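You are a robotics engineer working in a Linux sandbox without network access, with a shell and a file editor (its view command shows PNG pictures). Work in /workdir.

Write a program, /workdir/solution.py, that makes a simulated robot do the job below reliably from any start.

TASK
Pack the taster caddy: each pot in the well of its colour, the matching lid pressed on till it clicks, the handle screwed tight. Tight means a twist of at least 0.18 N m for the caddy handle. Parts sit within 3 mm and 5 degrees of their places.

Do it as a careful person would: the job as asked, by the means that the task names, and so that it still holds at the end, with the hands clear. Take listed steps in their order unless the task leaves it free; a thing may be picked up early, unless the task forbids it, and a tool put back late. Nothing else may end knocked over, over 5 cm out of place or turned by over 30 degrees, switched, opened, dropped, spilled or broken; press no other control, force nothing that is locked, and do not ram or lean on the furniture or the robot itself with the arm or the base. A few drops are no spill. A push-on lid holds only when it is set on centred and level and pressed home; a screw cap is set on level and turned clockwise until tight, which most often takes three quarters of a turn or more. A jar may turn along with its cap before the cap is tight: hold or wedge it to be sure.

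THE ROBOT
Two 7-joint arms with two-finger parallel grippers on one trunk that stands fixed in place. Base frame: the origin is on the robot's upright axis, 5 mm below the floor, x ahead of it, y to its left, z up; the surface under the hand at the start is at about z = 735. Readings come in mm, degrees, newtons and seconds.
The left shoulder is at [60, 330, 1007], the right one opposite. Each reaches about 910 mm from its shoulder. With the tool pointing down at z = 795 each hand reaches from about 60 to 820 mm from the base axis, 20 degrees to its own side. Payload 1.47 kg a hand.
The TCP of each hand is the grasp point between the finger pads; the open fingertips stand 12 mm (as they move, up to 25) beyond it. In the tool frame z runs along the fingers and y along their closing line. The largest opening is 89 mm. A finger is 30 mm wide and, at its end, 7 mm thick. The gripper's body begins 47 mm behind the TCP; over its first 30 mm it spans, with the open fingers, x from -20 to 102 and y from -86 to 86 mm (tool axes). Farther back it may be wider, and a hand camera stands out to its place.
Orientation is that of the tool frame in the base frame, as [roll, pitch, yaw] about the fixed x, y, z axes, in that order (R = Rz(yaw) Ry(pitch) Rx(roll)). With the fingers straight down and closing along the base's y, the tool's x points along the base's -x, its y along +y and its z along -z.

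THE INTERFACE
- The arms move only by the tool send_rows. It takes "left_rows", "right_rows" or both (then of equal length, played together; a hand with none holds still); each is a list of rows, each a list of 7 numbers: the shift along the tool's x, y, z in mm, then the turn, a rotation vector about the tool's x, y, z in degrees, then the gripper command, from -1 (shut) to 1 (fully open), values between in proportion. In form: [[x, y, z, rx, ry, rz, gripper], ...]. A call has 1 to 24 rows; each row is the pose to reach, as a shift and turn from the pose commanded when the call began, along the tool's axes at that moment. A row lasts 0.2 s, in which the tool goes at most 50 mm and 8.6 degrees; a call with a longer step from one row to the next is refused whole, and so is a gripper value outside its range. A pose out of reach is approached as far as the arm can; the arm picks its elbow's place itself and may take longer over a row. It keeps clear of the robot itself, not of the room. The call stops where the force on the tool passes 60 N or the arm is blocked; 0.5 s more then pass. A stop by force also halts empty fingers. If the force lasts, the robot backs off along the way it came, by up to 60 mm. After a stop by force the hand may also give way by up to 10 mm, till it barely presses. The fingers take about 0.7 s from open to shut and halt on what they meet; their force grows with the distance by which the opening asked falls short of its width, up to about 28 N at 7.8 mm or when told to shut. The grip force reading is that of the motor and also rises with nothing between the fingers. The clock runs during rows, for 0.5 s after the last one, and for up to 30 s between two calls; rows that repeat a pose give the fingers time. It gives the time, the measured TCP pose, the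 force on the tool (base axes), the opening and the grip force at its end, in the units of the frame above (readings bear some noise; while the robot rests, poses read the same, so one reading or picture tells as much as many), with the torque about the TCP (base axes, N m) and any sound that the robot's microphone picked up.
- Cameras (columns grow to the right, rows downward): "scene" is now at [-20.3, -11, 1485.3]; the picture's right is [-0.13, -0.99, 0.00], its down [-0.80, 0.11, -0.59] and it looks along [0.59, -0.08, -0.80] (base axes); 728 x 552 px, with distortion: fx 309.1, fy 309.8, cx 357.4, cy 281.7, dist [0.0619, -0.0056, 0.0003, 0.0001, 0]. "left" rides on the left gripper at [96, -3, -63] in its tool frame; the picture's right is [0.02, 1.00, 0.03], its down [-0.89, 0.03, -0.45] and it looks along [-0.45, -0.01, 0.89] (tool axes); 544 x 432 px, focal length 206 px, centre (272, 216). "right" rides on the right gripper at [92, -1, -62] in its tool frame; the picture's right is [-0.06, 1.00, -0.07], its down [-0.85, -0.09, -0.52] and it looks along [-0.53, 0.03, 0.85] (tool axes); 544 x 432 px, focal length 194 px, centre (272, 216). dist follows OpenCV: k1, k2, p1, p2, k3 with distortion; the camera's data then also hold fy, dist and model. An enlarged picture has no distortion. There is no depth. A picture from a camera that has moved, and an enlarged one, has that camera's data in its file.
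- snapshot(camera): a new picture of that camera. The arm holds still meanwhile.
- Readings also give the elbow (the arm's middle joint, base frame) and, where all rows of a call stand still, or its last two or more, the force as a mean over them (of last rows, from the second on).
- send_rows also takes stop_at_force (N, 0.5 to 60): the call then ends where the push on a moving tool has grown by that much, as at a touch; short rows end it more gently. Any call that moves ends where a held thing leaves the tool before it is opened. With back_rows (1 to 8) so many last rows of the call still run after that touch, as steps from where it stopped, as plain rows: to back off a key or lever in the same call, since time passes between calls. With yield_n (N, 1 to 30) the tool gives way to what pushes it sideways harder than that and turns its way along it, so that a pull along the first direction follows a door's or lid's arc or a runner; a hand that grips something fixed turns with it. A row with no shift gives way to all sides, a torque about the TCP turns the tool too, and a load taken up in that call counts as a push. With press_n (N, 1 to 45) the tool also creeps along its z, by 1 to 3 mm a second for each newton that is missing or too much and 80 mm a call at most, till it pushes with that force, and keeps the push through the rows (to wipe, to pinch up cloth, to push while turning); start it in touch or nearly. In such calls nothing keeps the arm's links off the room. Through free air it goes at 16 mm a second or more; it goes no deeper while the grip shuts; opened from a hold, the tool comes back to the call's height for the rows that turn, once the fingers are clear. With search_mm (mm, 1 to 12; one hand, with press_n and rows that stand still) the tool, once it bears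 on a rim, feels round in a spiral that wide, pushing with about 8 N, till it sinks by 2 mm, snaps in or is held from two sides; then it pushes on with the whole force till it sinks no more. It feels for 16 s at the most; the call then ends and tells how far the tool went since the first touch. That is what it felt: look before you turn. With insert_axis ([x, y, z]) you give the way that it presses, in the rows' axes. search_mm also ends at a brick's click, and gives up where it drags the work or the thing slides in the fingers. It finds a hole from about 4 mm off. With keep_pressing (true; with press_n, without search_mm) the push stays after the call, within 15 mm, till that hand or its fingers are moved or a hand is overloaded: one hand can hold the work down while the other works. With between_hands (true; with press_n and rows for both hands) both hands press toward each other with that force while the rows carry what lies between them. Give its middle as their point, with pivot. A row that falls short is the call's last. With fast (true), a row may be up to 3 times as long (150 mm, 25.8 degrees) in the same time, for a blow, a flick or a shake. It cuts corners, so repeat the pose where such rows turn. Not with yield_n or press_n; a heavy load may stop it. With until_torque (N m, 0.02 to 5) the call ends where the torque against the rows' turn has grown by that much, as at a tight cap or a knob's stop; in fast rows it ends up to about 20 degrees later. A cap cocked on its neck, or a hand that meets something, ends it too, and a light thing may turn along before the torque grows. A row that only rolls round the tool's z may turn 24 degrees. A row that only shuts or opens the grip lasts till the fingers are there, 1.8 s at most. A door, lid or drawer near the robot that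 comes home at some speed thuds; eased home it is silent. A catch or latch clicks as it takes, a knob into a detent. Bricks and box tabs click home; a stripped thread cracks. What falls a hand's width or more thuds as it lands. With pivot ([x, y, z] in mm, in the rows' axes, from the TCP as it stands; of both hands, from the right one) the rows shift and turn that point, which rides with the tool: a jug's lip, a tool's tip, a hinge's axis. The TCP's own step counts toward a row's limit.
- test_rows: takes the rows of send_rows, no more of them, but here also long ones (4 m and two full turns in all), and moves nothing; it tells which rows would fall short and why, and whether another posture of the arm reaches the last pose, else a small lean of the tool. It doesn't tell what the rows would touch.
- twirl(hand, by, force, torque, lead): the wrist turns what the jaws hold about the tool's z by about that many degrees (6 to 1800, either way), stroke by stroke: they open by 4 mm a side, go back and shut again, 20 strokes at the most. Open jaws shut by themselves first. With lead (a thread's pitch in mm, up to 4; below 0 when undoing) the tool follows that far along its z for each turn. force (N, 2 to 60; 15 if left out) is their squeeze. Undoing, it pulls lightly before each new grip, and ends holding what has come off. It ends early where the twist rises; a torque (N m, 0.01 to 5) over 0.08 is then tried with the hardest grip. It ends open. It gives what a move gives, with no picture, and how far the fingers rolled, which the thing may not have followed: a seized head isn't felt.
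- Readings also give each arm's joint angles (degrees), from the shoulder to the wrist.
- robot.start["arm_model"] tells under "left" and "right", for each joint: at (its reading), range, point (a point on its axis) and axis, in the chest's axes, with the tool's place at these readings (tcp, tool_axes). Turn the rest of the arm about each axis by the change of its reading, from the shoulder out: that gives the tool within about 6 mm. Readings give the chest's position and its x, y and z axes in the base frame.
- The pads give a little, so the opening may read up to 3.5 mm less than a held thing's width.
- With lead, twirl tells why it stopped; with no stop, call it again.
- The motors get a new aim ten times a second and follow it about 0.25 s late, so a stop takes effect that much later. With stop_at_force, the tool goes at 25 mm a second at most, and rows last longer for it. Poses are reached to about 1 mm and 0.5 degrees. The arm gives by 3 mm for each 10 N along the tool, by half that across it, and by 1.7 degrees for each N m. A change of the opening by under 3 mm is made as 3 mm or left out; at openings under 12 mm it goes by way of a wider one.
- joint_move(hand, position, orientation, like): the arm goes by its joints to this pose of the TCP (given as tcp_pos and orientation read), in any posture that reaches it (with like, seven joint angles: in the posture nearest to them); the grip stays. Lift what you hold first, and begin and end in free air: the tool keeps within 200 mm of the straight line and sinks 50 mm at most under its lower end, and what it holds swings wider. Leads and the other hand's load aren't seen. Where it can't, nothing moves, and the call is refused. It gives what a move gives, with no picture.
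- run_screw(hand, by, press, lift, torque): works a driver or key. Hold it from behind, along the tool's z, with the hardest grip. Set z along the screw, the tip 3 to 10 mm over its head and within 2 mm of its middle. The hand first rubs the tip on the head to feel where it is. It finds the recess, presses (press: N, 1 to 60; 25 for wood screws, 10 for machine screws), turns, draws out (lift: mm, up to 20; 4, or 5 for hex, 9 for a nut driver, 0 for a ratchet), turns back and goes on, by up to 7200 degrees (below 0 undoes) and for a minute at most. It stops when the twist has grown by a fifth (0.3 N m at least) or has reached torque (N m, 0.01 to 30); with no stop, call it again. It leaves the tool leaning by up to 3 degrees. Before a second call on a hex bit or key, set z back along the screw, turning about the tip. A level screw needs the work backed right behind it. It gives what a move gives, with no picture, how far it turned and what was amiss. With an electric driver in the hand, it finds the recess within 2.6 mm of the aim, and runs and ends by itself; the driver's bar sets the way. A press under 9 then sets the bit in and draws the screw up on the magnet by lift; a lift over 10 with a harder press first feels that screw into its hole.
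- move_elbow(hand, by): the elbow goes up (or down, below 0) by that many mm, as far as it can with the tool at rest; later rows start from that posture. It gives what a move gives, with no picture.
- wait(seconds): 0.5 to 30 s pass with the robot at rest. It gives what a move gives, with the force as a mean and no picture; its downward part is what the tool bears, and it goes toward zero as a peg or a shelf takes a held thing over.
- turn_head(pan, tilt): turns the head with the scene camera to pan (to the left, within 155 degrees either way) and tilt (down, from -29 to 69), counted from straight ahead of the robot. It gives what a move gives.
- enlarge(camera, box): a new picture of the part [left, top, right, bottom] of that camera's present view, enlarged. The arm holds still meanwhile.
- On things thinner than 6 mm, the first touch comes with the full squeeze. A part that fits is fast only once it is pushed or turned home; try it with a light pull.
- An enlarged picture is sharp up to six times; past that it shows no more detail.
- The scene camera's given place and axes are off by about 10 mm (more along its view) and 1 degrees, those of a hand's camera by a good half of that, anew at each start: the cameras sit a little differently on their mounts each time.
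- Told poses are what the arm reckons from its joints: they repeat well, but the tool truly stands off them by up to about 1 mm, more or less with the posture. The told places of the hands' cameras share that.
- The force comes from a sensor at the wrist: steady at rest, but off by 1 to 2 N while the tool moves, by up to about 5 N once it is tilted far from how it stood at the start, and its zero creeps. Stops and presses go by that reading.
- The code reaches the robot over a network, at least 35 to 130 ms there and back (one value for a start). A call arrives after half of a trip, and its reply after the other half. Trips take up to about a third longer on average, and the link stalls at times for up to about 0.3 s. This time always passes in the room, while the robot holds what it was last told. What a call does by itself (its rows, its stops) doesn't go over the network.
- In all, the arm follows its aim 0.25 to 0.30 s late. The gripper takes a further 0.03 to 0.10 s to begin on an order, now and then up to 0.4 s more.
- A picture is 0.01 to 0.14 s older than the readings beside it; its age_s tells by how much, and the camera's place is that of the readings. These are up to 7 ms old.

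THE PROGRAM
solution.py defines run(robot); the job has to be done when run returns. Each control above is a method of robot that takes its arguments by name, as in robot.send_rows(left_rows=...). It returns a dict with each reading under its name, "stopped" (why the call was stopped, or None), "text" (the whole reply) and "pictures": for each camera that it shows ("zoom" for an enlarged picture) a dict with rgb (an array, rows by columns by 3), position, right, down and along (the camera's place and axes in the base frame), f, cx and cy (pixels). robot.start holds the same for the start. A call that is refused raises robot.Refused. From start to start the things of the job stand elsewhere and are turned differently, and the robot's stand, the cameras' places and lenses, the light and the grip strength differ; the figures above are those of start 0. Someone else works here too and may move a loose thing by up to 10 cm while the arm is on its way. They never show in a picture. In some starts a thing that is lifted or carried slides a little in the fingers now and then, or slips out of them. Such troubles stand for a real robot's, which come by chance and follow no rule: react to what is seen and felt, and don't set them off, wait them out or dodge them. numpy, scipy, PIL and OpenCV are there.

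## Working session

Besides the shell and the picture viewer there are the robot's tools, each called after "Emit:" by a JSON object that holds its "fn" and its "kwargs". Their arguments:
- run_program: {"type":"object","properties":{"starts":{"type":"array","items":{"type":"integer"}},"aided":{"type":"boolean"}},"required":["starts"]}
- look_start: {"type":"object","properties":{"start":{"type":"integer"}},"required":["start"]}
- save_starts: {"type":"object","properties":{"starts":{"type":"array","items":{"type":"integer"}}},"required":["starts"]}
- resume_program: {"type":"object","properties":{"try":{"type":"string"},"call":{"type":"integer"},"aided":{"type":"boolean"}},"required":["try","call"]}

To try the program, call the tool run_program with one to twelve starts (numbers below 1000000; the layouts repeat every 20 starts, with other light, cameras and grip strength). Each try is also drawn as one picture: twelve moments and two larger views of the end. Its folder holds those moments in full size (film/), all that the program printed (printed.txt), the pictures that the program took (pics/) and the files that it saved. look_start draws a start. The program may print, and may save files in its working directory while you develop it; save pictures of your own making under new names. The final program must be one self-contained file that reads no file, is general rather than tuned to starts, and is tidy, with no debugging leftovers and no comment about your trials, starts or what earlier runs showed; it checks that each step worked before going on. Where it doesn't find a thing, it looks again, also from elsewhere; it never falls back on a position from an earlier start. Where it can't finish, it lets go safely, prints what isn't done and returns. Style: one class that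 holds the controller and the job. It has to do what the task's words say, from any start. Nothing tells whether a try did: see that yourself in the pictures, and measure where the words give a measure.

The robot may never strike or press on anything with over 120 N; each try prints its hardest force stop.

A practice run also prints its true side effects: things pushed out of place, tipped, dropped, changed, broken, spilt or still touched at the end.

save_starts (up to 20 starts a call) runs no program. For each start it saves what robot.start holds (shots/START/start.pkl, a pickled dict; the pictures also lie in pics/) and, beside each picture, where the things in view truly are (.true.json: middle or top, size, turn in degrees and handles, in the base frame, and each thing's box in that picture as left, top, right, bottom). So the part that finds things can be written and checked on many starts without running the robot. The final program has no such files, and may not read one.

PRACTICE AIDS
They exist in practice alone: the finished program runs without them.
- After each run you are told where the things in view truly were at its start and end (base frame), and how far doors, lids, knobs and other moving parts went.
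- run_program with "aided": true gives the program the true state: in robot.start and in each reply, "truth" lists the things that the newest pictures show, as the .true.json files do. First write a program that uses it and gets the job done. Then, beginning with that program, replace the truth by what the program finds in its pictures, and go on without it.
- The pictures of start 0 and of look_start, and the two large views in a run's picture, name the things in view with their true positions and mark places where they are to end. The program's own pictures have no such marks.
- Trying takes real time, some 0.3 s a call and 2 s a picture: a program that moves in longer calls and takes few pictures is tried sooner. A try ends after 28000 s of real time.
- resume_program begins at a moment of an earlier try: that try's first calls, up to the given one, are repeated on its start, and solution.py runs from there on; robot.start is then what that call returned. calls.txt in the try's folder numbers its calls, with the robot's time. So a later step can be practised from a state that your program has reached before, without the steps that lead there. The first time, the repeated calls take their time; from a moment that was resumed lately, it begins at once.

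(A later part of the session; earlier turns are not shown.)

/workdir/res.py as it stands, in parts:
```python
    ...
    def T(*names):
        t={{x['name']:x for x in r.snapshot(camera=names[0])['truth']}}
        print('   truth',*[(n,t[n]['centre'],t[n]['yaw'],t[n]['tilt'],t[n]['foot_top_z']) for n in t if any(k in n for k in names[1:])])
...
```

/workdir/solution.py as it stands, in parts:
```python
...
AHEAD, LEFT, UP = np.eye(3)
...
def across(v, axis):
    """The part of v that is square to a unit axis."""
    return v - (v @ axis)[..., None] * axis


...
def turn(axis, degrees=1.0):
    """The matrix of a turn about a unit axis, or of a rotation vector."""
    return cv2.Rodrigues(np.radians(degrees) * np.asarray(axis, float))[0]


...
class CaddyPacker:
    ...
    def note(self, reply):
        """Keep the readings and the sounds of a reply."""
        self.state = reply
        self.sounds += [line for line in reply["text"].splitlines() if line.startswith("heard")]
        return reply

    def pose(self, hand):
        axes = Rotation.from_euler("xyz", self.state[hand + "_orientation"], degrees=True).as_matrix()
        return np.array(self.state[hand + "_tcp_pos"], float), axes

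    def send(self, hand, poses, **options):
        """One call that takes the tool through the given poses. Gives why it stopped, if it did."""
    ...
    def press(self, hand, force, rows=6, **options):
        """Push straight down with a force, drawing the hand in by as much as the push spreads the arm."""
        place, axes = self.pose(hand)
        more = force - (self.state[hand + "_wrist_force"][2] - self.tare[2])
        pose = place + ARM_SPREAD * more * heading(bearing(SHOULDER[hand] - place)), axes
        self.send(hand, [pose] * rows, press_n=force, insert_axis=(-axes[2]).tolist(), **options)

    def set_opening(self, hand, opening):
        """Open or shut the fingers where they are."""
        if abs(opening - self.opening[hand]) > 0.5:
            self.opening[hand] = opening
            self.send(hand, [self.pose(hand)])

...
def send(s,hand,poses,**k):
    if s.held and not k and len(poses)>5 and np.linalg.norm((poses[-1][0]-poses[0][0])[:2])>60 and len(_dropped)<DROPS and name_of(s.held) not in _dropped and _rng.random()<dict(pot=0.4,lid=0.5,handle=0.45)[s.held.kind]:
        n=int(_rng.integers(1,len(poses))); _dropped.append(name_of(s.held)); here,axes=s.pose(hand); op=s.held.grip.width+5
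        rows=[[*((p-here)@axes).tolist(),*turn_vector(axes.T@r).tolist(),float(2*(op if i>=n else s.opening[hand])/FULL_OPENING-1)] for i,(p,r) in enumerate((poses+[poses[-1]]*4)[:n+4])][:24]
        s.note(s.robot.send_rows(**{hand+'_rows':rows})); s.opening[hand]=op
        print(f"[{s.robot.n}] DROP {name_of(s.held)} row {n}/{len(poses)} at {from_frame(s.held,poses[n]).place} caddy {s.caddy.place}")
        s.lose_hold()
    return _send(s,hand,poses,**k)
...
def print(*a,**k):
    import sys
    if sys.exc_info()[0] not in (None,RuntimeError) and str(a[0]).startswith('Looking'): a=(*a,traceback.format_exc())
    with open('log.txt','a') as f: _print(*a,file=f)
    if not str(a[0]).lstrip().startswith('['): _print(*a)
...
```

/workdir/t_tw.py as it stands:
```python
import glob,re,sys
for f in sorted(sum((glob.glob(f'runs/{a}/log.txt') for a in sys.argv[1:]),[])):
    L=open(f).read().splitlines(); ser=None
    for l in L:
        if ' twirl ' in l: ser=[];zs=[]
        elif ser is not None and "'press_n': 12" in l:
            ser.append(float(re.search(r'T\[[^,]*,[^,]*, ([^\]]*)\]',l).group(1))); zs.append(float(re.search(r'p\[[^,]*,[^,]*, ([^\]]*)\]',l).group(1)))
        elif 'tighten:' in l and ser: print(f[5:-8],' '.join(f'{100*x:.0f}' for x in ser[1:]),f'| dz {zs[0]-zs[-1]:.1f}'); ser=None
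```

Emit:
{"fn": "run_program", "kwargs": {"starts": [160,164,166,167,170,171], "aided": true}}

```text
start 160: the program ran to its end; ended at 693 s after 402 calls; force stops 0; side effects: none; picture: runs/032_start160/film.png
truly, at the start (base frame, mm): taster caddy middle [601.0, -33.0, 757.0], turned -163.0 degrees; red cracker pot middle [663.0, -196.0, 774.0], turned -109.0 degrees; green cracker pot middle [511.0, -338.0, 774.0], turned -122.0 degrees; orange cracker pot middle [426.0, 237.0, 774.0], turned 36.0 degrees; cream cracker pot middle [638.0, 282.0, 774.0], turned 121.0 degrees; red pot lid middle [583.0, 182.0, 750.0], turned 75.0 degrees; green pot lid middle [467.0, -258.0, 750.0], turned 62.0 degrees; orange pot lid middle [438.0, 131.0, 750.0], turned 111.0 degrees; cream pot lid middle [388.0, -151.0, 746.0], turned -114.0 degrees; caddy handle middle [427.0, -350.0, 758.0], turned -117.0 degrees; caddy parts board middle [549.0, 207.0, 739.0], turned -89.0 degrees; caddy parts board middle [540.0, -263.0, 739.0], turned -90.0 degrees; caddy leaflet middle [860.0, -4.0, 868.0], turned -87.0 degrees
truly, at the end (base frame, mm): taster caddy middle [602.0, -33.0, 757.0], turned -171.0 degrees; red cracker pot middle [661.0, -76.0, 776.0], turned -104.0 degrees; green cracker pot middle [559.0, -92.0, 776.0], turned -107.0 degrees; orange cracker pot middle [645.0, 26.0, 776.0], turned 17.0 degrees; cream cracker pot middle [545.0, 10.0, 776.0], turned 89.0 degrees; red pot lid middle [661.0, -76.0, 803.0], turned 42.0 degrees; green pot lid middle [559.0, -92.0, 803.0], turned 63.0 degrees; orange pot lid middle [645.0, 26.0, 803.0], turned 80.0 degrees; cream pot lid middle [545.0, 10.0, 803.0], turned -136.0 degrees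; caddy handle middle [602.0, -33.0, 820.0], turned 9.0 degrees; brown mailer right front ear middle [379.0, -782.0, 737.0], turned to -0.0 degrees (shut 90.0, open 0.0); brown mailer front wall middle [462.0, -693.0, 737.0], turned to 0.0 degrees (shut 90.0, open 0.0); brown mailer right wall top middle [420.0, -865.0, 737.0], turned to 0.0 degrees (shut 90.0, open 0.0); brown mailer right outer wall middle [440.0, -844.0, 737.0], turned to 0.0 degrees (shut 90.0, open 0.0); brown mailer right inner wall middle [399.0, -887.0, 737.0], turned to 0.0 degrees (shut 90.0, open 0.0); brown mailer middle [526.0, -753.0, 737.0], turned -133.0 degrees
truly, parts that move: brown mailer right front ear turns from 90 (shut) to 0 (open) degrees: -0 at the start, -0 to -0 on the way, -0 at the end; brown mailer front wall turns from 90 (shut) to 0 (open) degrees: 0 at the start, 0 to 0 on the way, 0 at the end; brown mailer right wall top turns from 90 (shut) to 0 (open) degrees: 0 at the start, 0 to 0 on the way, 0 at the end; brown mailer right outer wall turns from 90 (shut) to 0 (open) degrees: 0 at the start, 0 to 0 on the way, 0 at the end; brown mailer right inner wall turns from 90 (shut) to 0 (open) degrees: 0 at the start, 0 to 0 on the way, 0 at the end; brown mailer left inner wall turns from 90 (shut) to 0 (open) degrees: 0 at the start, 0 to 0 on the way, 0 at the end; brown mailer left front ear turns from 90 (shut) to 0 (open) degrees: -0 at the start, -0 to -0 on the way, -0 at the end; brown mailer left wall top turns from 90 (shut) to 0 (open) degrees: 0 at the start, 0 to 0 on the way, 0 at the end
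The caddy is packed.
cpu 90

start 164: the program ran to its end; ended at 843 s after 472 calls; force stops 0; side effects: none; picture: runs/032_start164/film.png
truly, at the start (base frame, mm): taster caddy middle [618.0, -115.0, 748.0], turned -95.0 degrees; red cracker pot middle [704.0, 46.0, 764.0], turned 15.0 degrees; green cracker pot middle [516.0, -297.0, 764.0], turned -142.0 degrees; orange cracker pot middle [560.0, -388.0, 764.0], turned 128.0 degrees; cream cracker pot middle [770.0, 39.0, 764.0], turned 151.0 degrees; red pot lid middle [695.0, 133.0, 742.0], turned 94.0 degrees; green pot lid middle [566.0, 141.0, 742.0], turned -55.0 degrees; orange pot lid middle [607.0, -305.0, 742.0], turned -83.0 degrees; cream pot lid middle [455.0, -235.0, 742.0], turned -95.0 degrees; caddy handle middle [653.0, -264.0, 752.0], turned -56.0 degrees; caddy parts board middle [582.0, -318.0, 733.0], turned -95.0 degrees
truly, at the end (base frame, mm): taster caddy middle [620.0, -114.0, 748.0], turned -108.0 degrees; red cracker pot middle [679.0, -86.0, 766.0], turned -8.0 degrees; green cracker pot middle [650.0, -173.0, 766.0], turned -143.0 degrees; orange cracker pot middle [591.0, -55.0, 766.0], turned 143.0 degrees; cream cracker pot middle [560.0, -144.0, 766.0], turned 110.0 degrees; red pot lid middle [679.0, -86.0, 790.0], turned 42.0 degrees; green pot lid middle [650.0, -173.0, 790.0], turned -92.0 degrees; orange pot lid middle [591.0, -55.0, 790.0], turned -75.0 degrees; cream pot lid middle [560.0, -144.0, 790.0], turned -113.0 degrees; caddy handle middle [620.0, -114.0, 806.0], turned 34.0 degrees; brown mailer left front ear middle [334.0, -750.0, 730.0], turned to -0.0 degrees (shut 90.0, open 0.0); brown mailer left inner wall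 middle [376.0, -652.0, 730.0], turned to 0.0 degrees (shut 90.0, open 0.0); brown mailer left wall top middle [391.0, -677.0, 730.0], turned to 0.0 degrees (shut 90.0, open 0.0); brown mailer left outer wall middle [407.0, -703.0, 730.0], turned to 0.0 degrees (shut 90.0, open 0.0); brown mailer front wall middle [397.0, -855.0, 730.0], turned to 0.0 degrees (shut 90.0, open 0.0); brown mailer left back ear middle [482.0, -660.0, 730.0], turned to 0.0 degrees (shut 90.0, open 0.0)
truly, parts that move: brown mailer left front ear turns from 90 (shut) to 0 (open) degrees: -0 at the start, -0 to -0 on the way, -0 at the end; brown mailer left inner wall turns from 90 (shut) to 0 (open) degrees: 0 at the start, 0 to 0 on the way, 0 at the end; brown mailer left wall top turns from 90 (shut) to 0 (open) degrees: 0 at the start, 0 to 0 on the way, 0 at the end; brown mailer left outer wall turns from 90 (shut) to 0 (open) degrees: 0 at the start, 0 to 0 on the way, 0 at the end; brown mailer front wall turns from 90 (shut) to 0 (open) degrees: 0 at the start, 0 to 0 on the way, 0 at the end; brown mailer left back ear turns from 90 (shut) to 0 (open) degrees: 0 at the start, 0 to 0 on the way, 0 at the end; brown mailer left lid wing turns from 90 (shut) to 0 (open) degrees: 0 at the start, 0 to 0 on the way, 0 at the end; brown mailer tuck flap turns from 90 (shut) to 0 (open) degrees: -0 at the start, -0 to -0 on the way, -0 at the end
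Looking again: the orange pot slipped out of the fingers.
The caddy is packed.
cpu 118

start 166: the program ran to its end; ended at 782 s after 426 calls; force stops 0; side effects: none; picture: runs/032_start166/film.png
truly, at the start (base frame, mm): taster caddy middle [586.0, -28.0, 749.0], turned -163.0 degrees; red cracker pot middle [710.0, -392.0, 757.0], turned -146.0 degrees; green cracker pot middle [590.0, -342.0, 765.0], turned -19.0 degrees; orange cracker pot middle [554.0, 257.0, 765.0], turned -103.0 degrees; cream cracker pot middle [739.0, 235.0, 765.0], turned -74.0 degrees; red pot lid middle [499.0, 135.0, 742.0], turned 169.0 degrees; green pot lid middle [490.0, -324.0, 742.0], turned -39.0 degrees; orange pot lid middle [751.0, 162.0, 742.0], turned 36.0 degrees; cream pot lid middle [482.0, -215.0, 742.0], turned -63.0 degrees; caddy handle middle [604.0, -182.0, 748.0], turned 143.0 degrees; caddy parts board middle [620.0, -263.0, 732.0], turned -83.0 degrees; brown mailer left lid wing middle [537.0, -513.0, 729.0], turned to 0.0 degrees (shut 90.0, open 0.0); caddy parts board middle [629.0, 210.0, 732.0], turned -89.0 degrees
truly, at the end (base frame, mm): taster caddy middle [585.0, -26.0, 749.0], turned -169.0 degrees; red cracker pot middle [644.0, -65.0, 767.0], turned -124.0 degrees; green cracker pot middle [546.0, -86.0, 767.0], turned 0.0 degrees; orange cracker pot middle [623.0, 33.0, 767.0], turned -133.0 degrees; cream cracker pot middle [526.0, 12.0, 767.0], turned -102.0 degrees; red pot lid middle [644.0, -65.0, 793.0], turned 141.0 degrees; green pot lid middle [546.0, -86.0, 793.0], turned -20.0 degrees; orange pot lid middle [623.0, 33.0, 793.0], turned 19.0 degrees; cream pot lid middle [526.0, 12.0, 793.0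], turned -44.0 degrees; caddy handle middle [585.0, -26.0, 810.0], turned 101.0 degrees; brown mailer left front ear middle [379.0, -724.0, 729.0], turned to -0.0 degrees (shut 90.0, open 0.0); brown mailer left inner wall middle [375.0, -617.0, 729.0], turned to 0.0 degrees (shut 90.0, open 0.0); brown mailer left wall top middle [399.0, -633.0, 729.0], turned to 0.0 degrees (shut 90.0, open 0.0); brown mailer left outer wall middle [424.0, -650.0, 729.0], turned to 0.0 degrees (shut 90.0, open 0.0); brown mailer left back ear middle [475.0, -579.0, 729.0], turned to 0.0 degrees (shut 90.0, open 0.0); brown mailer front wall middle [480.0, -792.0, 729.0], turned to 0.0 degrees (shut 90.0, open 0.0)
truly, parts that move: brown mailer left lid wing turns from 90 (shut) to 0 (open) degrees: 0 at the start, 0 to 0 on the way, 0 at the end; brown mailer left front ear turns from 90 (shut) to 0 (open) degrees: -0 at the start, -0 to -0 on the way, -0 at the end; brown mailer left inner wall turns from 90 (shut) to 0 (open) degrees: 0 at the start, 0 to 0 on the way, 0 at the end; brown mailer left wall top turns from 90 (shut) to 0 (open) degrees: 0 at the start, 0 to 0 on the way, 0 at the end; brown mailer left outer wall turns from 90 (shut) to 0 (open) degrees: 0 at the start, 0 to 0 on the way, 0 at the end; brown mailer left back ear turns from 90 (shut) to 0 (open) degrees: 0 at the start, 0 to 0 on the way, 0 at the end; brown mailer front wall turns from 90 (shut) to 0 (open) degrees: 0 at the start, 0 to 0 on the way, 0 at the end; brown mailer tuck flap turns from 90 (shut) to 0 (open) degrees: -0 at the start, -0 to -0 on the way, -0 at the end
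The caddy is packed.
cpu 84

start 167: the program ran to its end; ended at 774 s after 428 calls; force stops 0; side effects: none; picture: runs/032_start167/film.png
truly, at the start (base frame, mm): taster caddy middle [668.0, -205.0, 744.0], turned -19.0 degrees; red cracker pot middle [678.0, -14.0, 760.0], turned 65.0 degrees; green cracker pot middle [644.0, -459.0, 760.0], turned -45.0 degrees; orange cracker pot middle [799.0, 39.0, 760.0], turned 103.0 degrees; cream cracker pot middle [513.0, -526.0, 760.0], turned 100.0 degrees; red pot lid middle [498.0, -416.0, 737.0], turned -154.0 degrees; green pot lid middle [456.0, -287.0, 729.0], turned 43.0 degrees; orange pot lid middle [590.0, 86.0, 737.0], turned -112.0 degrees; cream pot lid middle [426.0, -437.0, 737.0], turned 175.0 degrees; caddy handle middle [550.0, -336.0, 744.0], turned 138.0 degrees; caddy parts board middle [548.0, -445.0, 727.0], turned -91.0 degrees; brown mailer left lid wing middle [463.0, -640.0, 724.0], turned to 0.0 degrees (shut 90.0, open 0.0); brown mailer left back ear middle [391.0, -696.0, 724.0], turned to 0.0 degrees (shut 90.0, open 0.0); brown mailer tuck flap middle [596.0, -652.0, 724.0], turned to -0.0 degrees (shut 90.0, open 0.0); brown mailer lid middle [541.0, -713.0, 724.0], turned to -0.0 degrees (shut 90.0, open 0.0); caddy parts board middle [662.0, 74.0, 727.0], turned -85.0 degrees
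truly, at the end (base frame, mm): taster caddy middle [667.0, -206.0, 744.0], turned -19.0 degrees; red cracker pot middle [635.0, -141.0, 763.0], turned 53.0 degrees; green cracker pot middle [731.0, -175.0, 763.0], turned -19.0 degrees; orange cracker pot middle [603.0, -237.0, 763.0], turned 78.0 degrees; cream cracker pot middle [698.0, -270.0, 763.0], turned 124.0 degrees; red pot lid middle [635.0, -141.0, 790.0], turned -125.0 degrees; green pot lid middle [731.0, -175.0, 790.0], turned 54.0 degrees; orange pot lid middle [603.0, -237.0, 790.0], turned -137.0 degrees; cream pot lid middle [698.0, -270.0, 790.0], turned -160.0 degrees; caddy handle middle [667.0, -206.0, 807.0], turned -98.0 degrees; brown mailer left inner wall middle [287.0, -718.0, 724.0], turned to 0.0 degrees (shut 90.0, open 0.0); brown mailer left wall top middle [309.0, -738.0, 724.0], turned to 0.0 degrees (shut 90.0, open 0.0); brown mailer left outer wall middle [331.0, -758.0, 724.0], turned to 0.0 degrees (shut 90.0, open 0.0); brown mailer left front ear middle [274.0, -824.0, 724.0], turned to -0.0 degrees (shut 90.0, open 0.0); brown mailer left back ear middle [391.0, -696.0, 724.0], turned to 0.0 degrees (shut 90.0, open 0.0); brown mailer left lid wing middle [463.0, -640.0, 724.0], turned to 0.0 degrees (shut 90.0, open 0.0)
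truly, parts that move: brown mailer left lid wing turns from 90 (shut) to 0 (open) degrees: 0 at the start, 0 to 0 on the way, 0 at the end; brown mailer left back ear turns from 90 (shut) to 0 (open) degrees: 0 at the start, 0 to 0 on the way, 0 at the end; brown mailer tuck flap turns from 90 (shut) to 0 (open) degrees: -0 at the start, -0 to -0 on the way, -0 at the end; brown mailer lid turns from 90 (shut) to 0 (open) degrees: -0 at the start, -0 to -0 on the way, -0 at the end; brown mailer left inner wall turns from 90 (shut) to 0 (open) degrees: 0 at the start, 0 to 0 on the way, 0 at the end; brown mailer left wall top turns from 90 (shut) to 0 (open) degrees: 0 at the start, 0 to 0 on the way, 0 at the end; brown mailer left outer wall turns from 90 (shut) to 0 (open) degrees: 0 at the start, 0 to 0 on the way, 0 at the end; brown mailer left front ear turns from 90 (shut) to 0 (open) degrees: -0 at the start, -0 to -0 on the way, -0 at the end
   REFUSED joint_move it found no way there; nothing moved
The caddy is packed.
cpu 90

start 170: the program ran to its end; ended at 776 s after 429 calls; force stops 0; side effects: none; picture: runs/032_start170/film.png
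truly, at the start (base frame, mm): taster caddy middle [496.0, 112.0, 743.0], turned -89.0 degrees; red cracker pot middle [594.0, -221.0, 759.0], turned 85.0 degrees; green cracker pot middle [412.0, 288.0, 759.0], turned -82.0 degrees; orange cracker pot middle [582.0, 356.0, 759.0], turned -87.0 degrees; cream cracker pot middle [660.0, -195.0, 759.0], turned 149.0 degrees; red pot lid middle [350.0, 156.0, 729.0], turned -20.0 degrees; green pot lid middle [462.0, -127.0, 737.0], turned -77.0 degrees; orange pot lid middle [383.0, 359.0, 737.0], turned -54.0 degrees; cream pot lid middle [469.0, -198.0, 737.0], turned -124.0 degrees; caddy handle middle [663.0, -97.0, 747.0], turned -126.0 degrees; caddy parts board middle [469.0, 347.0, 727.0], turned -83.0 degrees; caddy leaflet middle [835.0, 225.0, 856.0], turned -88.0 degrees; caddy parts board middle [562.0, -135.0, 727.0], turned -85.0 degrees
truly, at the end (base frame, mm): taster caddy middle [495.0, 111.0, 743.0], turned -91.0 degrees; red cracker pot middle [544.0, 158.0, 761.0], turned 120.0 degrees; green cracker pot middle [542.0, 61.0, 761.0], turned -107.0 degrees; orange cracker pot middle [447.0, 160.0, 761.0], turned -111.0 degrees; cream cracker pot middle [446.0, 64.0, 761.0], turned -176.0 degrees; red pot lid middle [544.0, 158.0, 787.0], turned -32.0 degrees; green pot lid middle [542.0, 61.0, 787.0], turned -55.0 degrees; orange pot lid middle [447.0, 160.0, 787.0], turned -79.0 degrees; cream pot lid middle [446.0, 64.0, 787.0], turned -114.0 degrees; caddy handle middle [495.0, 111.0, 803.0], turned 167.0 degrees; brown mailer front wall middle [479.0, -662.0, 724.0], turned to 0.0 degrees (shut 90.0, open 0.0); brown mailer left front ear middle [452.0, -543.0, 724.0], turned to -0.0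 degrees (shut 90.0, open 0.0); brown mailer right front ear middle [509.0, -780.0, 724.0], turned to -0.0 degrees (shut 90.0, open 0.0); brown mailer middle [565.0, -641.0, 724.0], turned -77.0 degrees
truly, parts that move: brown mailer front wall turns from 90 (shut) to 0 (open) degrees: 0 at the start, 0 to 0 on the way, 0 at the end; brown mailer left front ear turns from 90 (shut) to 0 (open) degrees: -0 at the start, -0 to -0 on the way, -0 at the end; brown mailer right front ear turns from 90 (shut) to 0 (open) degrees: -0 at the start, -0 to -0 on the way, -0 at the end; brown mailer left inner wall turns from 90 (shut) to 0 (open) degrees: 0 at the start, 0 to 0 on the way, 0 at the end; brown mailer left wall top turns from 90 (shut) to 0 (open) degrees: 0 at the start, 0 to 0 on the way, 0 at the end; brown mailer left back ear turns from 90 (shut) to 0 (open) degrees: 0 at the start, 0 to 0 on the way, 0 at the end; brown mailer left lid wing turns from 90 (shut) to 0 (open) degrees: 0 at the start, 0 to 0 on the way, 0 at the end; brown mailer left outer wall turns from 90 (shut) to 0 (open) degrees: 0 at the start, 0 to 0 on the way, 0 at the end
The caddy is packed.
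cpu 98

start 171: the program ran to its end; ended at 770 s after 424 calls; force stops 0; side effects: none; picture: runs/032_start171/film.png
truly, at the start (base frame, mm): taster caddy middle [445.0, -55.0, 747.0], turned -82.0 degrees; red cracker pot middle [644.0, -296.0, 763.0], turned -133.0 degrees; green cracker pot middle [568.0, 156.0, 763.0], turned -151.0 degrees; orange cracker pot middle [516.0, -316.0, 763.0], turned 129.0 degrees; cream cracker pot middle [498.0, 269.0, 763.0], turned -28.0 degrees; red pot lid middle [351.0, 152.0, 740.0], turned -129.0 degrees; green pot lid middle [426.0, -376.0, 740.0], turned 86.0 degrees; orange pot lid middle [479.0, -215.0, 740.0], turned 32.0 degrees; cream pot lid middle [478.0, 113.0, 740.0], turned 1.0 degrees; caddy handle middle [425.0, -254.0, 751.0], turned 91.0 degrees; caddy parts board middle [459.0, 179.0, 730.0], turned -87.0 degrees; caddy leaflet middle [769.0, -6.0, 858.0], turned -85.0 degrees; caddy parts board middle [506.0, -270.0, 730.0], turned -73.0 degrees
truly, at the end (base frame, mm): taster caddy middle [446.0, -56.0, 747.0], turned -82.0 degrees; red cracker pot middle [489.0, 1.0, 765.0], turned -96.0 degrees; green cracker pot middle [502.0, -99.0, 765.0], turned -175.0 degrees; orange cracker pot middle [389.0, -11.0, 765.0], turned 176.0 degrees; cream cracker pot middle [404.0, -112.0, 765.0], turned -76.0 degrees; red pot lid middle [489.0, 1.0, 791.0], turned -152.0 degrees; green pot lid middle [502.0, -99.0, 791.0], turned 122.0 degrees; orange pot lid middle [389.0, -11.0, 791.0], turned 43.0 degrees; cream pot lid middle [404.0, -112.0, 791.0], turned -11.0 degrees; caddy handle middle [446.0, -56.0, 808.0], turned 164.0 degrees; brown mailer right front ear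 middle [421.0, -738.0, 727.0], turned to -0.0 degrees (shut 90.0, open 0.0); brown mailer front wall middle [488.0, -636.0, 727.0], turned to 0.0 degrees (shut 90.0, open 0.0); brown mailer right inner wall middle [458.0, -838.0, 727.0], turned to 0.0 degrees (shut 90.0, open 0.0); brown mailer right wall top middle [474.0, -814.0, 727.0], turned to 0.0 degrees (shut 90.0, open 0.0); brown mailer right outer wall middle [491.0, -789.0, 727.0], turned to 0.0 degrees (shut 90.0, open 0.0); brown mailer middle [561.0, -686.0, 727.0], turned -124.0 degrees
truly, parts that move: brown mailer right front ear turns from 90 (shut) to 0 (open) degrees: -0 at the start, -0 to -0 on the way, -0 at the end; brown mailer front wall turns from 90 (shut) to 0 (open) degrees: 0 at the start, 0 to 0 on the way, 0 at the end; brown mailer right inner wall turns from 90 (shut) to 0 (open) degrees: 0 at the start, 0 to 0 on the way, 0 at the end; brown mailer right wall top turns from 90 (shut) to 0 (open) degrees: 0 at the start, 0 to 0 on the way, 0 at the end; brown mailer right outer wall turns from 90 (shut) to 0 (open) degrees: 0 at the start, 0 to 0 on the way, 0 at the end; brown mailer left front ear turns from 90 (shut) to 0 (open) degrees: -0 at the start, -0 to -0 on the way, -0 at the end; brown mailer left inner wall turns from 90 (shut) to 0 (open) degrees: 0 at the start, 0 to 0 on the way, 0 at the end; brown mailer left wall top turns from 90 (shut) to 0 (open) degrees: 0 at the start, 0 to 0 on the way, 0 at the end
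The caddy is packed.
cpu 96
```

```bash
cd /workdir && python3 t_tw.py '032*'; for r in 160 164 166; do grep "follow_caddy" runs/032_start$r/log.txt | sed -E 's/.*yaw //' | tr '\n' ' '; echo; done; grep -B3 -A3 REFUSED runs/032_start167/log.txt | cut -c1-160; sed -n 74,80p solution.py; sed -n 253,259p solution.py; for r in runs/032*; do echo $r $(grep -o "'press_n': [0-9]*}.*snap" $r/log.txt | sed -E "s/'press_n': ([0-9]*).*/\1/") $(grep "touch_top" $r/log.txt | sed -E 's/.* //'); done
```

```text
032_start160 10 11 12 14 14 15 15 14 16 16 16 16 52 | dz 0.0
032_start164 13 15 16 14 16 16 12 12 9 11 14 18 18 19 19 22 21 21 20 21 22 22 | dz 2.2
032_start166 17 17 18 17 17 45 | dz 0.2
032_start167 18 18 21 21 22 22 22 22 21 52 | dz 0.1
032_start170 16 17 16 18 17 18 16 19 19 17 30 35 | dz 1.2
032_start171 14 15 16 16 16 7 5 12 17 19 18 20 22 22 21 24 19 22 23 23 34 | dz 2.3
17.2 17.3 17.3 17.2 17.2 17.3 17.3 17.2 17.2 17.2 17.2 17.1 17.2 17.2 17.2 
-4.8 -4.8 -4.8 -4.8 -4.8 -4.8 -4.7 -4.7 -4.7 -4.8 -4.8 -4.9 -4.7 -4.7 -4.8 -4.8 
16.7 16.8 16.7 16.6 16.6 16.6 16.6 16.6 16.6 16.6 16.6 16.8 16.6 16.6 16.6 16.5 16.5 
     [132] send_rows {'stop_at_force': 3.0} p[636.3, -140.9, 785.4] F[0.2, -0.1, 0.3] T[0.05, -0.02, 0.02] w52.8 q7 -55.0 stopped in row 23 (right hand): the fo
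     [133] send_rows {'press_n': 8} p[636.7, -140.8, 785.4] F[-0.7, 0.0, 7.7] T[0.07, 0.21, 0.03] w52.8 q7 -55.1   
[140] t235 follow_caddy: True caddy [ 666.9 -206.2  750.1] tilt 0.0 sc 0.70 r 0.00 ERR [-0.1 -1.2 -0.2] T0 yaw 70.8
   REFUSED joint_move it found no way there; nothing moved
[146] t246 recognise: 1 orange pot [798.9  39.1 759.8] tilt 0.0 sc 0.66 r 1.13 ERR [-0.1  0.1 -0.2] T0
[150] t251 recognise: 2 orange pot [798.8  38.8 760.1] tilt 0.0 sc 0.66 r 1.01 ERR [-0.2 -0.2  0.1] T0
[155] t259 pick_up: orange pot left tilt 28 h 21.2 open 69 merit 17.7 margin 16.0 ease 20,20 w 52.8/53.1
# Packing.
POT_SQUEEZE = 4.0  # A pot may be thin-walled, and would crack in the full grip.
LID_PUSHES = (13, 21, 29, 36, 41, 45)
TIGHT, FIRM = 0.22, 0.32  # The least twist that is accepted, and the one aimed at.
MOST_STEPS, MOST_REPEATS = 45, 5

def unit(v):
    pick = np.arange(len(points)), merit.argmax(1)
    bulge = np.minimum(left[pick] - 2 * top[pick] + right[pick], -1e-9)
    offset = steps[2:-2][pick[1]] + 0.5 * np.clip(0.5 * (left[pick] - right[pick]) / bulge, -1, 1)
    weight = clear[pick] * (merit[pick] > 0) * (clear[pick] > 0.2) * framed(view, pixels, span + 3)
    return pixels + normal * offset[:, None], normal, weight


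runs/032_start160 13 21 29 29 1.8 1.8 1.8 1.6 1.0
runs/032_start164 36 41 36 36 1.2 1.3 1.4 1.1 0.3
runs/032_start166 29 41 36 41 1.6 1.8 1.6 1.7 0.6
runs/032_start167 13 13 13 13 1.0 1.4 1.1 1.2 0.4
runs/032_start170 29 29 29 29 0.2 1.2 1.1 1.3 -0.8
runs/032_start171 21 36 41 21 1.5 1.2 1.3 1.2 0.5
```

View /workdir/runs/032_start164/film.png

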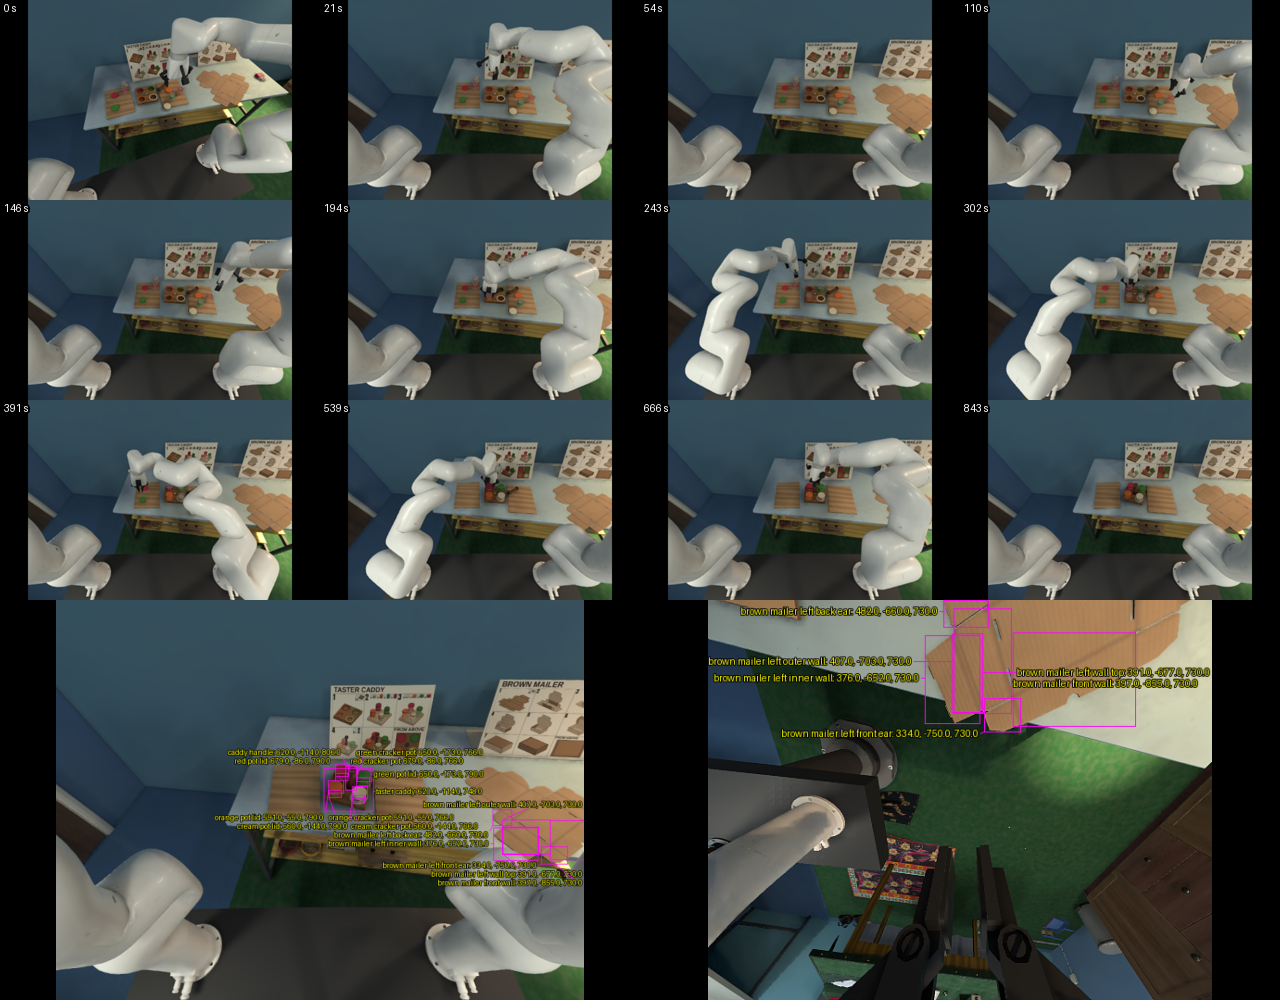

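```bash
cd /workdir; cat res.py; grep -n "twirl" runs/032_start16[04]/log.txt | cut -c1-260; tail -32 runs/032_start164/log.txt | sed -E 's/send_rows//' | cut -c1-130 | head -28; grep -l twirl runs/*/printed.txt | head -20
```

```text
"""res.py RUN CALL [codefile]: solution.py that restores the packer's state (as of the last picture at or before CALL) and runs the code (default: s.run())."""
import sys,pickle,base64,zlib
from dev import *
run_,call=sys.argv[1],int(sys.argv[2]); L=pickle.load(open(run_+'/log.pkl','rb'))
k=max(n for n in L if isinstance(n,int) and n<=call); d=dict(L[k])
if 'mounts' in L: d['mounts'],d['scene']=L['mounts'],L['scene']
else:
    r=SimpleNamespace(start=pickle.load(open(f"shots/{run_.split('start')[1]}/start.pkl",'rb')))
    d['mounts']={h:moved(v,rgb=None,tone=None) for h,v in CaddyPacker(r).mounts.items()}; d['scene']=None
for x in('view','state','view_screens','_last','_before'): d.pop(x,None)
code=open(sys.argv[3]).read() if len(sys.argv)>3 else 's.run()\n'
open('solution.py','w').write(source()+open('debug.py').read()+f'''
import base64,zlib
def run(robot):
    r=Spy(robot); r.n={call}; s=CaddyPacker.__new__(CaddyPacker); vars(s).update(pickle.loads(zlib.decompress(base64.b64decode({base64.b64encode(zlib.compress(pickle.dumps(d)))!r}))))
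    s.robot=r; r.truth=s.truth; s.state=r.wait(seconds=0.5)
    def T(*names):
        t={{x['name']:x for x in r.snapshot(camera=names[0])['truth']}}
        print('   truth',*[(n,t[n]['centre'],t[n]['yaw'],t[n]['tilt'],t[n]['foot_top_z']) for n in t if any(k in n for k in names[1:])])
    try:
'''+''.join('        '+l+'\n' for l in code.splitlines())+'''    except Exception: print(traceback.format_exc())
    pickle.dump(r.log,open('log.pkl','wb'))
''')
print('state from call',k)
runs/032_start160/log.txt:100:     [372] twirl {'hand': 'right', 'by': 720, 'force': 25, 'lead': 1.5, 'torque': 0.12} p[601.4, -32.6, 872.1] F[-1.6, -0.3, -0.8] T[0.04, -0.26, -0.01] w52.0 q7 31.7   720.0
runs/032_start160/log.txt:101:     [373] twirl {'hand': 'right', 'by': 720, 'force': 25, 'lead': 1.5, 'torque': 0.12} p[602.4, -33.1, 871.1] F[-1.3, -0.3, -0.2] T[0.04, -0.22, -0.01] w52.0 q7 -33.5 the twist at the wrist rose to the torque asked for  528.0
runs/032_start164/log.txt:127:     [432] twirl {'hand': 'right', 'by': 720, 'force': 25, 'lead': 1.5, 'torque': 0.12} p[620.6, -114.4, 854.2] F[-0.5, 0.7, -0.5] T[-0.13, -0.06, 0.0] w47.9 q7 156.5   720.0
runs/032_start164/log.txt:128:     [433] twirl {'hand': 'right', 'by': 720, 'force': 25, 'lead': 1.5, 'torque': 0.12} p[621.1, -114.2, 852.7] F[-0.5, 0.1, -0.1] T[-0.02, -0.04, 0.0] w47.9 q7 156.3   720.0
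runs/032_start164/log.txt:129:     [434] twirl {'hand': 'right', 'by': 720, 'force': 25, 'lead': 1.5, 'torque': 0.12} p[621.1, -114.0, 853.2] F[-0.3, 0.4, -0.3] T[-0.07, -0.04, 0.0] w47.9 q7 64.1 the twist at the wrist rose to the torque asked for  63.0
     [428]  {'press_n': 8} p[619.8, -115.2, 856.6] F[-3.3, -1.0, 8.2] T[-0.15, 0.1, 0.0] w32.4 q7 -11.9   
     [432] twirl {'hand': 'right', 'by': 720, 'force': 25, 'lead': 1.5, 'torque': 0.12} p[620.6, -114.4, 854.2] F[-0.5, 0.7, -0.5]
     [433] twirl {'hand': 'right', 'by': 720, 'force': 25, 'lead': 1.5, 'torque': 0.12} p[621.1, -114.2, 852.7] F[-0.5, 0.1, -0.1]
     [434] twirl {'hand': 'right', 'by': 720, 'force': 25, 'lead': 1.5, 'torque': 0.12} p[621.1, -114.0, 853.2] F[-0.3, 0.4, -0.3]
     [437]  {'press_n': 12} p[621.3, -113.9, 853.3] F[-4.8, -1.8, 11.5] T[-0.14, 0.11, -0.02] w32.4 q7 64.2   
     [438]  {'press_n': 12} p[621.3, -114.0, 853.2] F[-3.2, -0.5, 11.9] T[-0.17, 0.03, 0.13] w32.4 q7 65.2   
     [439]  {'press_n': 12} p[621.3, -114.0, 853.2] F[-3.3, -0.5, 11.6] T[-0.18, 0.01, 0.15] w32.4 q7 66.2   
     [440]  {'press_n': 12} p[621.3, -114.0, 853.2] F[-3.6, -0.4, 11.6] T[-0.17, -0.02, 0.16] w32.4 q7 67.4   
     [441]  {'press_n': 12} p[621.3, -113.9, 853.1] F[-4.6, -0.9, 13.2] T[-0.08, -0.07, 0.14] w32.4 q7 68.6   
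     [442]  {'press_n': 12} p[621.1, -114.0, 853.0] F[-0.5, 0.3, 10.7] T[-0.17, 0.02, 0.16] w32.4 q7 69.6   
     [443]  {'press_n': 12} p[621.1, -114.0, 852.9] F[-0.9, 0.9, 11.6] T[-0.17, -0.04, 0.16] w32.4 q7 70.7   
     [444]  {'press_n': 12} p[621.2, -113.9, 852.7] F[-0.9, -0.3, 12.1] T[-0.15, 0.02, 0.12] w32.4 q7 71.8   
     [445]  {'press_n': 12} p[621.2, -114.0, 852.4] F[-0.6, 1.1, 12.3] T[-0.16, 0.02, 0.12] w32.4 q7 73.0   
     [446]  {'press_n': 12} p[621.3, -114.0, 852.2] F[-1.2, 0.9, 11.7] T[-0.16, -0.08, 0.09] w32.0 q7 74.2   
     [447]  {'press_n': 12} p[620.9, -114.1, 851.9] F[-1.2, 1.2, 12.3] T[-0.12, -0.04, 0.11] w32.0 q7 75.2   
     [448]  {'press_n': 12} p[620.9, -114.0, 851.7] F[-1.9, 0.2, 12.4] T[-0.09, 0.0, 0.14] w32.0 q7 76.5   
     [449]  {'press_n': 12} p[620.8, -114.1, 851.6] F[-0.6, 0.6, 12.2] T[-0.22, 0.09, 0.18] w31.7 q7 77.3   
     [450]  {'press_n': 12} p[620.9, -114.1, 851.5] F[-0.8, 1.3, 12.0] T[-0.17, 0.02, 0.18] w31.7 q7 78.4   
     [451]  {'press_n': 12} p[620.9, -114.0, 851.4] F[-1.5, -0.5, 12.7] T[-0.04, -0.01, 0.19] w31.7 q7 79.7   
     [452]  {'press_n': 12} p[620.8, -114.2, 851.4] F[-1.1, 0.7, 12.6] T[-0.15, -0.03, 0.19] w31.7 q7 80.3   
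     [453]  {'press_n': 12} p[621.1, -114.3, 851.3] F[-0.5, 0.3, 12.3] T[-0.13, 0.01, 0.22] w31.7 q7 81.5   
     [454]  {'press_n': 12} p[621.1, -114.3, 851.2] F[-0.7, 0.5, 12.2] T[-0.17, 0.01, 0.21] w31.7 q7 82.4   
     [455]  {'press_n': 12} p[621.1, -114.3, 851.2] F[-0.5, 0.7, 12.1] T[-0.19, 0.04, 0.21] w31.7 q7 83.7   
     [456]  {'press_n': 12} p[621.1, -114.2, 851.1] F[-1.0, 0.6, 12.3] T[0.01, 0.02, 0.2] w31.7 q7 85.0   
     [457]  {'press_n': 12} p[621.1, -114.2, 851.1] F[-0.5, 0.8, 12.1] T[0.03, 0.1, 0.21] w31.7 q7 86.2   
     [458]  {'press_n': 12} p[621.2, -114.3, 851.1] F[-0.8, 1.2, 12.0] T[-0.16, -0.03, 0.22] w31.7 q7 87.2   
     [459]  {'press_n': 12} p[621.1, -114.3, 851.1] F[-0.7, 1.0, 12.3] T[-0.12, 0.07, 0.22] w31.7 q7 88.4   
[459] t824 tighten: 0.22
runs/008_start0/printed.txt
```

```bash
cd /workdir && cat > tmp/c.py <<'E'
h='right'; s.held=None
T(h,'caddy')
o=s.note(r.twirl(hand=h,by=720,force=25,lead=1.5,torque=0.12)); print(o['text'][:600],o['t'])
T(h,'caddy')
s.opening[h]=s.state[h+'_width']; s.tare=np.array(s.state[h+'_wrist_force'])
s.set_opening(h,0); T(h,'caddy')
s.press(h,12)
for i in range(15):
    place,axes=s.pose(h); place+=0.12*across(s.state[h+'_wrist_force']-s.tare,UP)
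    s.send(h,[(place,axes@turn(UP,0.6*k)) for k in (1,2,2)],press_n=12)
    print(s.state[h+'_ft_torque'][2])
    if i%3==2: T(h,'caddy')
E
python3 res.py runs/032_start160 372 tmp/c.py; sed -i "s/if any(k in n for k in names\[1:\])\]/if any(k in n for k in names[1:]) and 'board' not in n and 'leaf' not in n]/" solution.py res.py
```

```text
state from call 365
```

Emit:
{"fn": "resume_program", "kwargs": {"try": "032_start160", "call": 372, "aided": true}}

```text
start 160: the program ran to its end; ended at 679 s after 27 calls; force stops 0; side effects: caddy handle is still touched; picture: runs/033_start160/film.png
truly, at the start (base frame, mm): taster caddy middle [601.0, -33.0, 757.0], turned -163.0 degrees; red cracker pot middle [663.0, -196.0, 774.0], turned -109.0 degrees; green cracker pot middle [511.0, -338.0, 774.0], turned -122.0 degrees; orange cracker pot middle [426.0, 237.0, 774.0], turned 36.0 degrees; cream cracker pot middle [638.0, 282.0, 774.0], turned 121.0 degrees; red pot lid middle [583.0, 182.0, 750.0], turned 75.0 degrees; green pot lid middle [467.0, -258.0, 750.0], turned 62.0 degrees; orange pot lid middle [438.0, 131.0, 750.0], turned 111.0 degrees; cream pot lid middle [388.0, -151.0, 746.0], turned -114.0 degrees; caddy handle middle [427.0, -350.0, 758.0], turned -117.0 degrees; caddy parts board middle [549.0, 207.0, 739.0], turned -89.0 degrees; caddy parts board middle [540.0, -263.0, 739.0], turned -90.0 degrees; caddy leaflet middle [860.0, -4.0, 868.0], turned -87.0 degrees
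truly, at the end (base frame, mm): taster caddy middle [602.0, -32.0, 757.0], turned -173.0 degrees; red cracker pot middle [659.0, -77.0, 776.0], turned -107.0 degrees; green cracker pot middle [557.0, -90.0, 776.0], turned -108.0 degrees; orange cracker pot middle [646.0, 26.0, 776.0], turned 14.0 degrees; cream cracker pot middle [544.0, 12.0, 776.0], turned 89.0 degrees; red pot lid middle [659.0, -77.0, 803.0], turned 40.0 degrees; green pot lid middle [557.0, -90.0, 803.0], turned 62.0 degrees; orange pot lid middle [646.0, 26.0, 803.0], turned 77.0 degrees; cream pot lid middle [544.0, 12.0, 803.0], turned -135.0 degrees; caddy handle middle [602.0, -32.0, 820.0], turned 8.0 degrees; caddy leaflet middle [860.0, -4.0, 868.0], turned -87.0 degrees; caddy parts board middle [540.0, -263.0, 739.0], turned -90.0 degrees; caddy parts board middle [549.0, 207.0, 739.0], turned -89.0 degrees
truly, parts that move: brown mailer right front ear turns from 90 (shut) to 0 (open) degrees: -0 at the start, -0 to -0 on the way, -0 at the end; brown mailer front wall turns from 90 (shut) to 0 (open) degrees: 0 at the start, 0 to 0 on the way, 0 at the end; brown mailer right wall top turns from 90 (shut) to 0 (open) degrees: 0 at the start, 0 to 0 on the way, 0 at the end; brown mailer right outer wall turns from 90 (shut) to 0 (open) degrees: 0 at the start, 0 to 0 on the way, 0 at the end; brown mailer right inner wall turns from 90 (shut) to 0 (open) degrees: 0 at the start, 0 to 0 on the way, 0 at the end; brown mailer left inner wall turns from 90 (shut) to 0 (open) degrees: 0 at the start, 0 to 0 on the way, 0 at the end; brown mailer left front ear turns from 90 (shut) to 0 (open) degrees: -0 at the start, -0 to -0 on the way, -0 at the end; brown mailer left wall top turns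 from 90 (shut) to 0 (open) degrees: 0 at the start, 0 to 0 on the way, 0 at the end
   truth ('taster caddy', [601.0, -33.0, 757.0], -163.0, 0, [735.0, 778.0]) ('caddy handle', [601.0, -33.0, 822.0], -164.0, 0, [765.0, 879.0])
t: 658.2
left_tcp_pos: [250.7, 690.2, 1030.0]
left_orientation: [180.0, 0.1, -10.0]
left_wrist_force: [0.0, -0.5, 0.0]
left_mean force: [0.07, -0.37, -0.12]
left_ft_torque: [0.07, 0.02, 0.02]
left_width: 48.1
left_grasp_force: 0.2
left_joint angles: [-59.3, -13.7, -2.5, 120.9, -0.7, 72.9, -71.5]
left_elbow: [49.1, 315.0, 1304.0]
right_tcp_pos: [601.2, -32.9, 871.2]
right_orientation: [-179.8, -1.7, 64.0]
right_wrist_force: [-1.2, -0.5, -0.3]
right_mean force: [-1.13, -0.38, -0.35]
right_ft_torque: [0.06, -0.19, -0.01]
right_width: 52.0
right_grasp_force: 0.1
right_joint angles: [14.2, 33.9, 18 658.2
   truth ('taster caddy', [602.0, -32.0, 757.0], -173.0, 0, [735.0, 778.0]) ('caddy handle', [602.0, -32.0, 820.0], 19.0, 0, [763.0, 877.0])
   truth ('taster caddy', [602.0, -32.0, 757.0], -173.0, 0, [735.0, 778.0]) ('caddy handle', [602.0, -32.0, 820.0], 19.0, 0, [763.0, 877.0])
0.13
0.13
0.13
   truth ('taster caddy', [602.0, -32.0, 757.0], -173.0, 0, [735.0, 778.0]) ('caddy handle', [602.0, -32.0, 820.0], 16.0, 0, [763.0, 877.0])
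0.15
0.16
0.15
   truth ('taster caddy', [602.0, -32.0, 757.0], -173.0, 0, [735.0, 778.0]) ('caddy handle', [602.0, -32.0, 820.0], 12.0, 0, [763.0, 877.0])
0.16
0.12
0.14
   truth ('taster caddy', [602.0, -32.0, 757.0], -173.0, 0, [735.0, 778.0]) ('caddy handle', [602.0, -32.0, 820.0], 9.0, 0, [763.0, 877.0])
0.14
0.72
0.83
   truth ('taster caddy', [602.0, -32.0, 757.0], -173.0, 0, [735.0, 778.0]) ('caddy handle', [602.0, -32.0, 820.0], 8.0, 0, [763.0, 877.0])
0.96
1.05
1.06
   truth ('taster caddy', [602.0, -32.0, 757.0], -173.0, 0, [735.0, 778.0]) ('caddy handle', [602.0, -32.0, 820.0], 8.0, 0, [763.0, 877.0])
```

```bash
cd /workdir && cat > tmp/c.py <<'E'
h='right'; s.held=None
T(h,'caddy')
s.opening[h]=s.state[h+'_width']; s.tare=np.array(s.state[h+'_wrist_force'])
s.set_opening(h,0)
s.press(h,6)
out=[]
for i in range(24):
    place,axes=s.pose(h); place+=0.12*across(s.state[h+'_wrist_force']-s.tare,UP)
    s.send(h,[(place,axes@turn(UP,0.6*k)) for k in (1,2,2)],press_n=6)
    out.append((s.state[h+'_ft_torque'][2],s.state[h+'_width'],s.state[h+'_grasp_force']))
    if i%6==5: print(out); out=[]; T(h,'caddy')
E
python3 res.py runs/032_start164 434 tmp/c.py
```

```text
state from call 421
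```

Emit:
{"fn": "resume_program", "kwargs": {"try": "032_start164", "call": 434, "aided": true}}

```text
start 164: the program ran to its end; ended at 827 s after 32 calls; force stops 0; side effects: caddy handle is still touched; picture: runs/034_start164/film.png
truly, at the start (base frame, mm): taster caddy middle [618.0, -115.0, 748.0], turned -95.0 degrees; red cracker pot middle [704.0, 46.0, 764.0], turned 15.0 degrees; green cracker pot middle [516.0, -297.0, 764.0], turned -142.0 degrees; orange cracker pot middle [560.0, -388.0, 764.0], turned 128.0 degrees; cream cracker pot middle [770.0, 39.0, 764.0], turned 151.0 degrees; red pot lid middle [695.0, 133.0, 742.0], turned 94.0 degrees; green pot lid middle [566.0, 141.0, 742.0], turned -55.0 degrees; orange pot lid middle [607.0, -305.0, 742.0], turned -83.0 degrees; cream pot lid middle [455.0, -235.0, 742.0], turned -95.0 degrees; caddy handle middle [653.0, -264.0, 752.0], turned -56.0 degrees; caddy parts board middle [582.0, -318.0, 733.0], turned -95.0 degrees
truly, at the end (base frame, mm): taster caddy middle [621.0, -114.0, 748.0], turned -109.0 degrees; red cracker pot middle [680.0, -85.0, 766.0], turned -8.0 degrees; green cracker pot middle [650.0, -172.0, 766.0], turned -143.0 degrees; orange cracker pot middle [592.0, -55.0, 766.0], turned 143.0 degrees; cream cracker pot middle [561.0, -143.0, 766.0], turned 110.0 degrees; red pot lid middle [680.0, -85.0, 790.0], turned 42.0 degrees; green pot lid middle [650.0, -172.0, 790.0], turned -92.0 degrees; orange pot lid middle [592.0, -55.0, 790.0], turned -75.0 degrees; cream pot lid middle [561.0, -143.0, 790.0], turned -113.0 degrees; caddy handle middle [621.0, -114.0, 806.0], turned 34.0 degrees; caddy parts board middle [583.0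, -318.0, 733.0], turned -95.0 degrees; caddy parts board middle [631.0, 108.0, 733.0], turned -89.0 degrees; caddy leaflet middle [903.0, -251.0, 862.0], turned -92.0 degrees
truly, parts that move: brown mailer left front ear turns from 90 (shut) to 0 (open) degrees: -0 at the start, -0 to -0 on the way, -0 at the end; brown mailer left inner wall turns from 90 (shut) to 0 (open) degrees: 0 at the start, 0 to 0 on the way, 0 at the end; brown mailer left wall top turns from 90 (shut) to 0 (open) degrees: 0 at the start, 0 to 0 on the way, 0 at the end; brown mailer left outer wall turns from 90 (shut) to 0 (open) degrees: 0 at the start, 0 to 0 on the way, 0 at the end; brown mailer front wall turns from 90 (shut) to 0 (open) degrees: 0 at the start, 0 to 0 on the way, 0 at the end; brown mailer left back ear turns from 90 (shut) to 0 (open) degrees: 0 at the start, 0 to 0 on the way, 0 at the end; brown mailer left lid wing turns from 90 (shut) to 0 (open) degrees: 0 at the start, 0 to 0 on the way, 0 at the end; brown mailer tuck flap turns from 90 (shut) to 0 (open) degrees: -0 at the start, -0 to -0 on the way, -0 at the end
   truth ('taster caddy', [621.0, -114.0, 748.0], -108.0, 0, [729.0, 768.0]) ('caddy handle', [621.0, -114.0, 806.0], 51.0, 0, [754.0, 857.0])
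   truth ('taster caddy', [621.0, -114.0, 748.0], -108.0, 0, [729.0, 768.0]) ('caddy handle', [621.0, -114.0, 806.0], 44.0, 0, [754.0, 857.0])
   truth ('taster caddy', [621.0, -114.0, 748.0], -108.0, 0, [729.0, 768.0]) ('caddy handle', [621.0, -114.0, 806.0], 41.0, 0, [754.0, 857.0])
   truth ('taster caddy', [621.0, -114.0, 748.0], -108.0, 0, [729.0, 768.0]) ('caddy handle', [621.0, -114.0, 806.0], 38.0, 0, [754.0, 857.0])
   truth ('taster caddy', [621.0, -114.0, 748.0], -109.0, 0, [729.0, 768.0]) ('caddy handle', [621.0, -114.0, 806.0], 34.0, 0, [754.0, 857.0])
```

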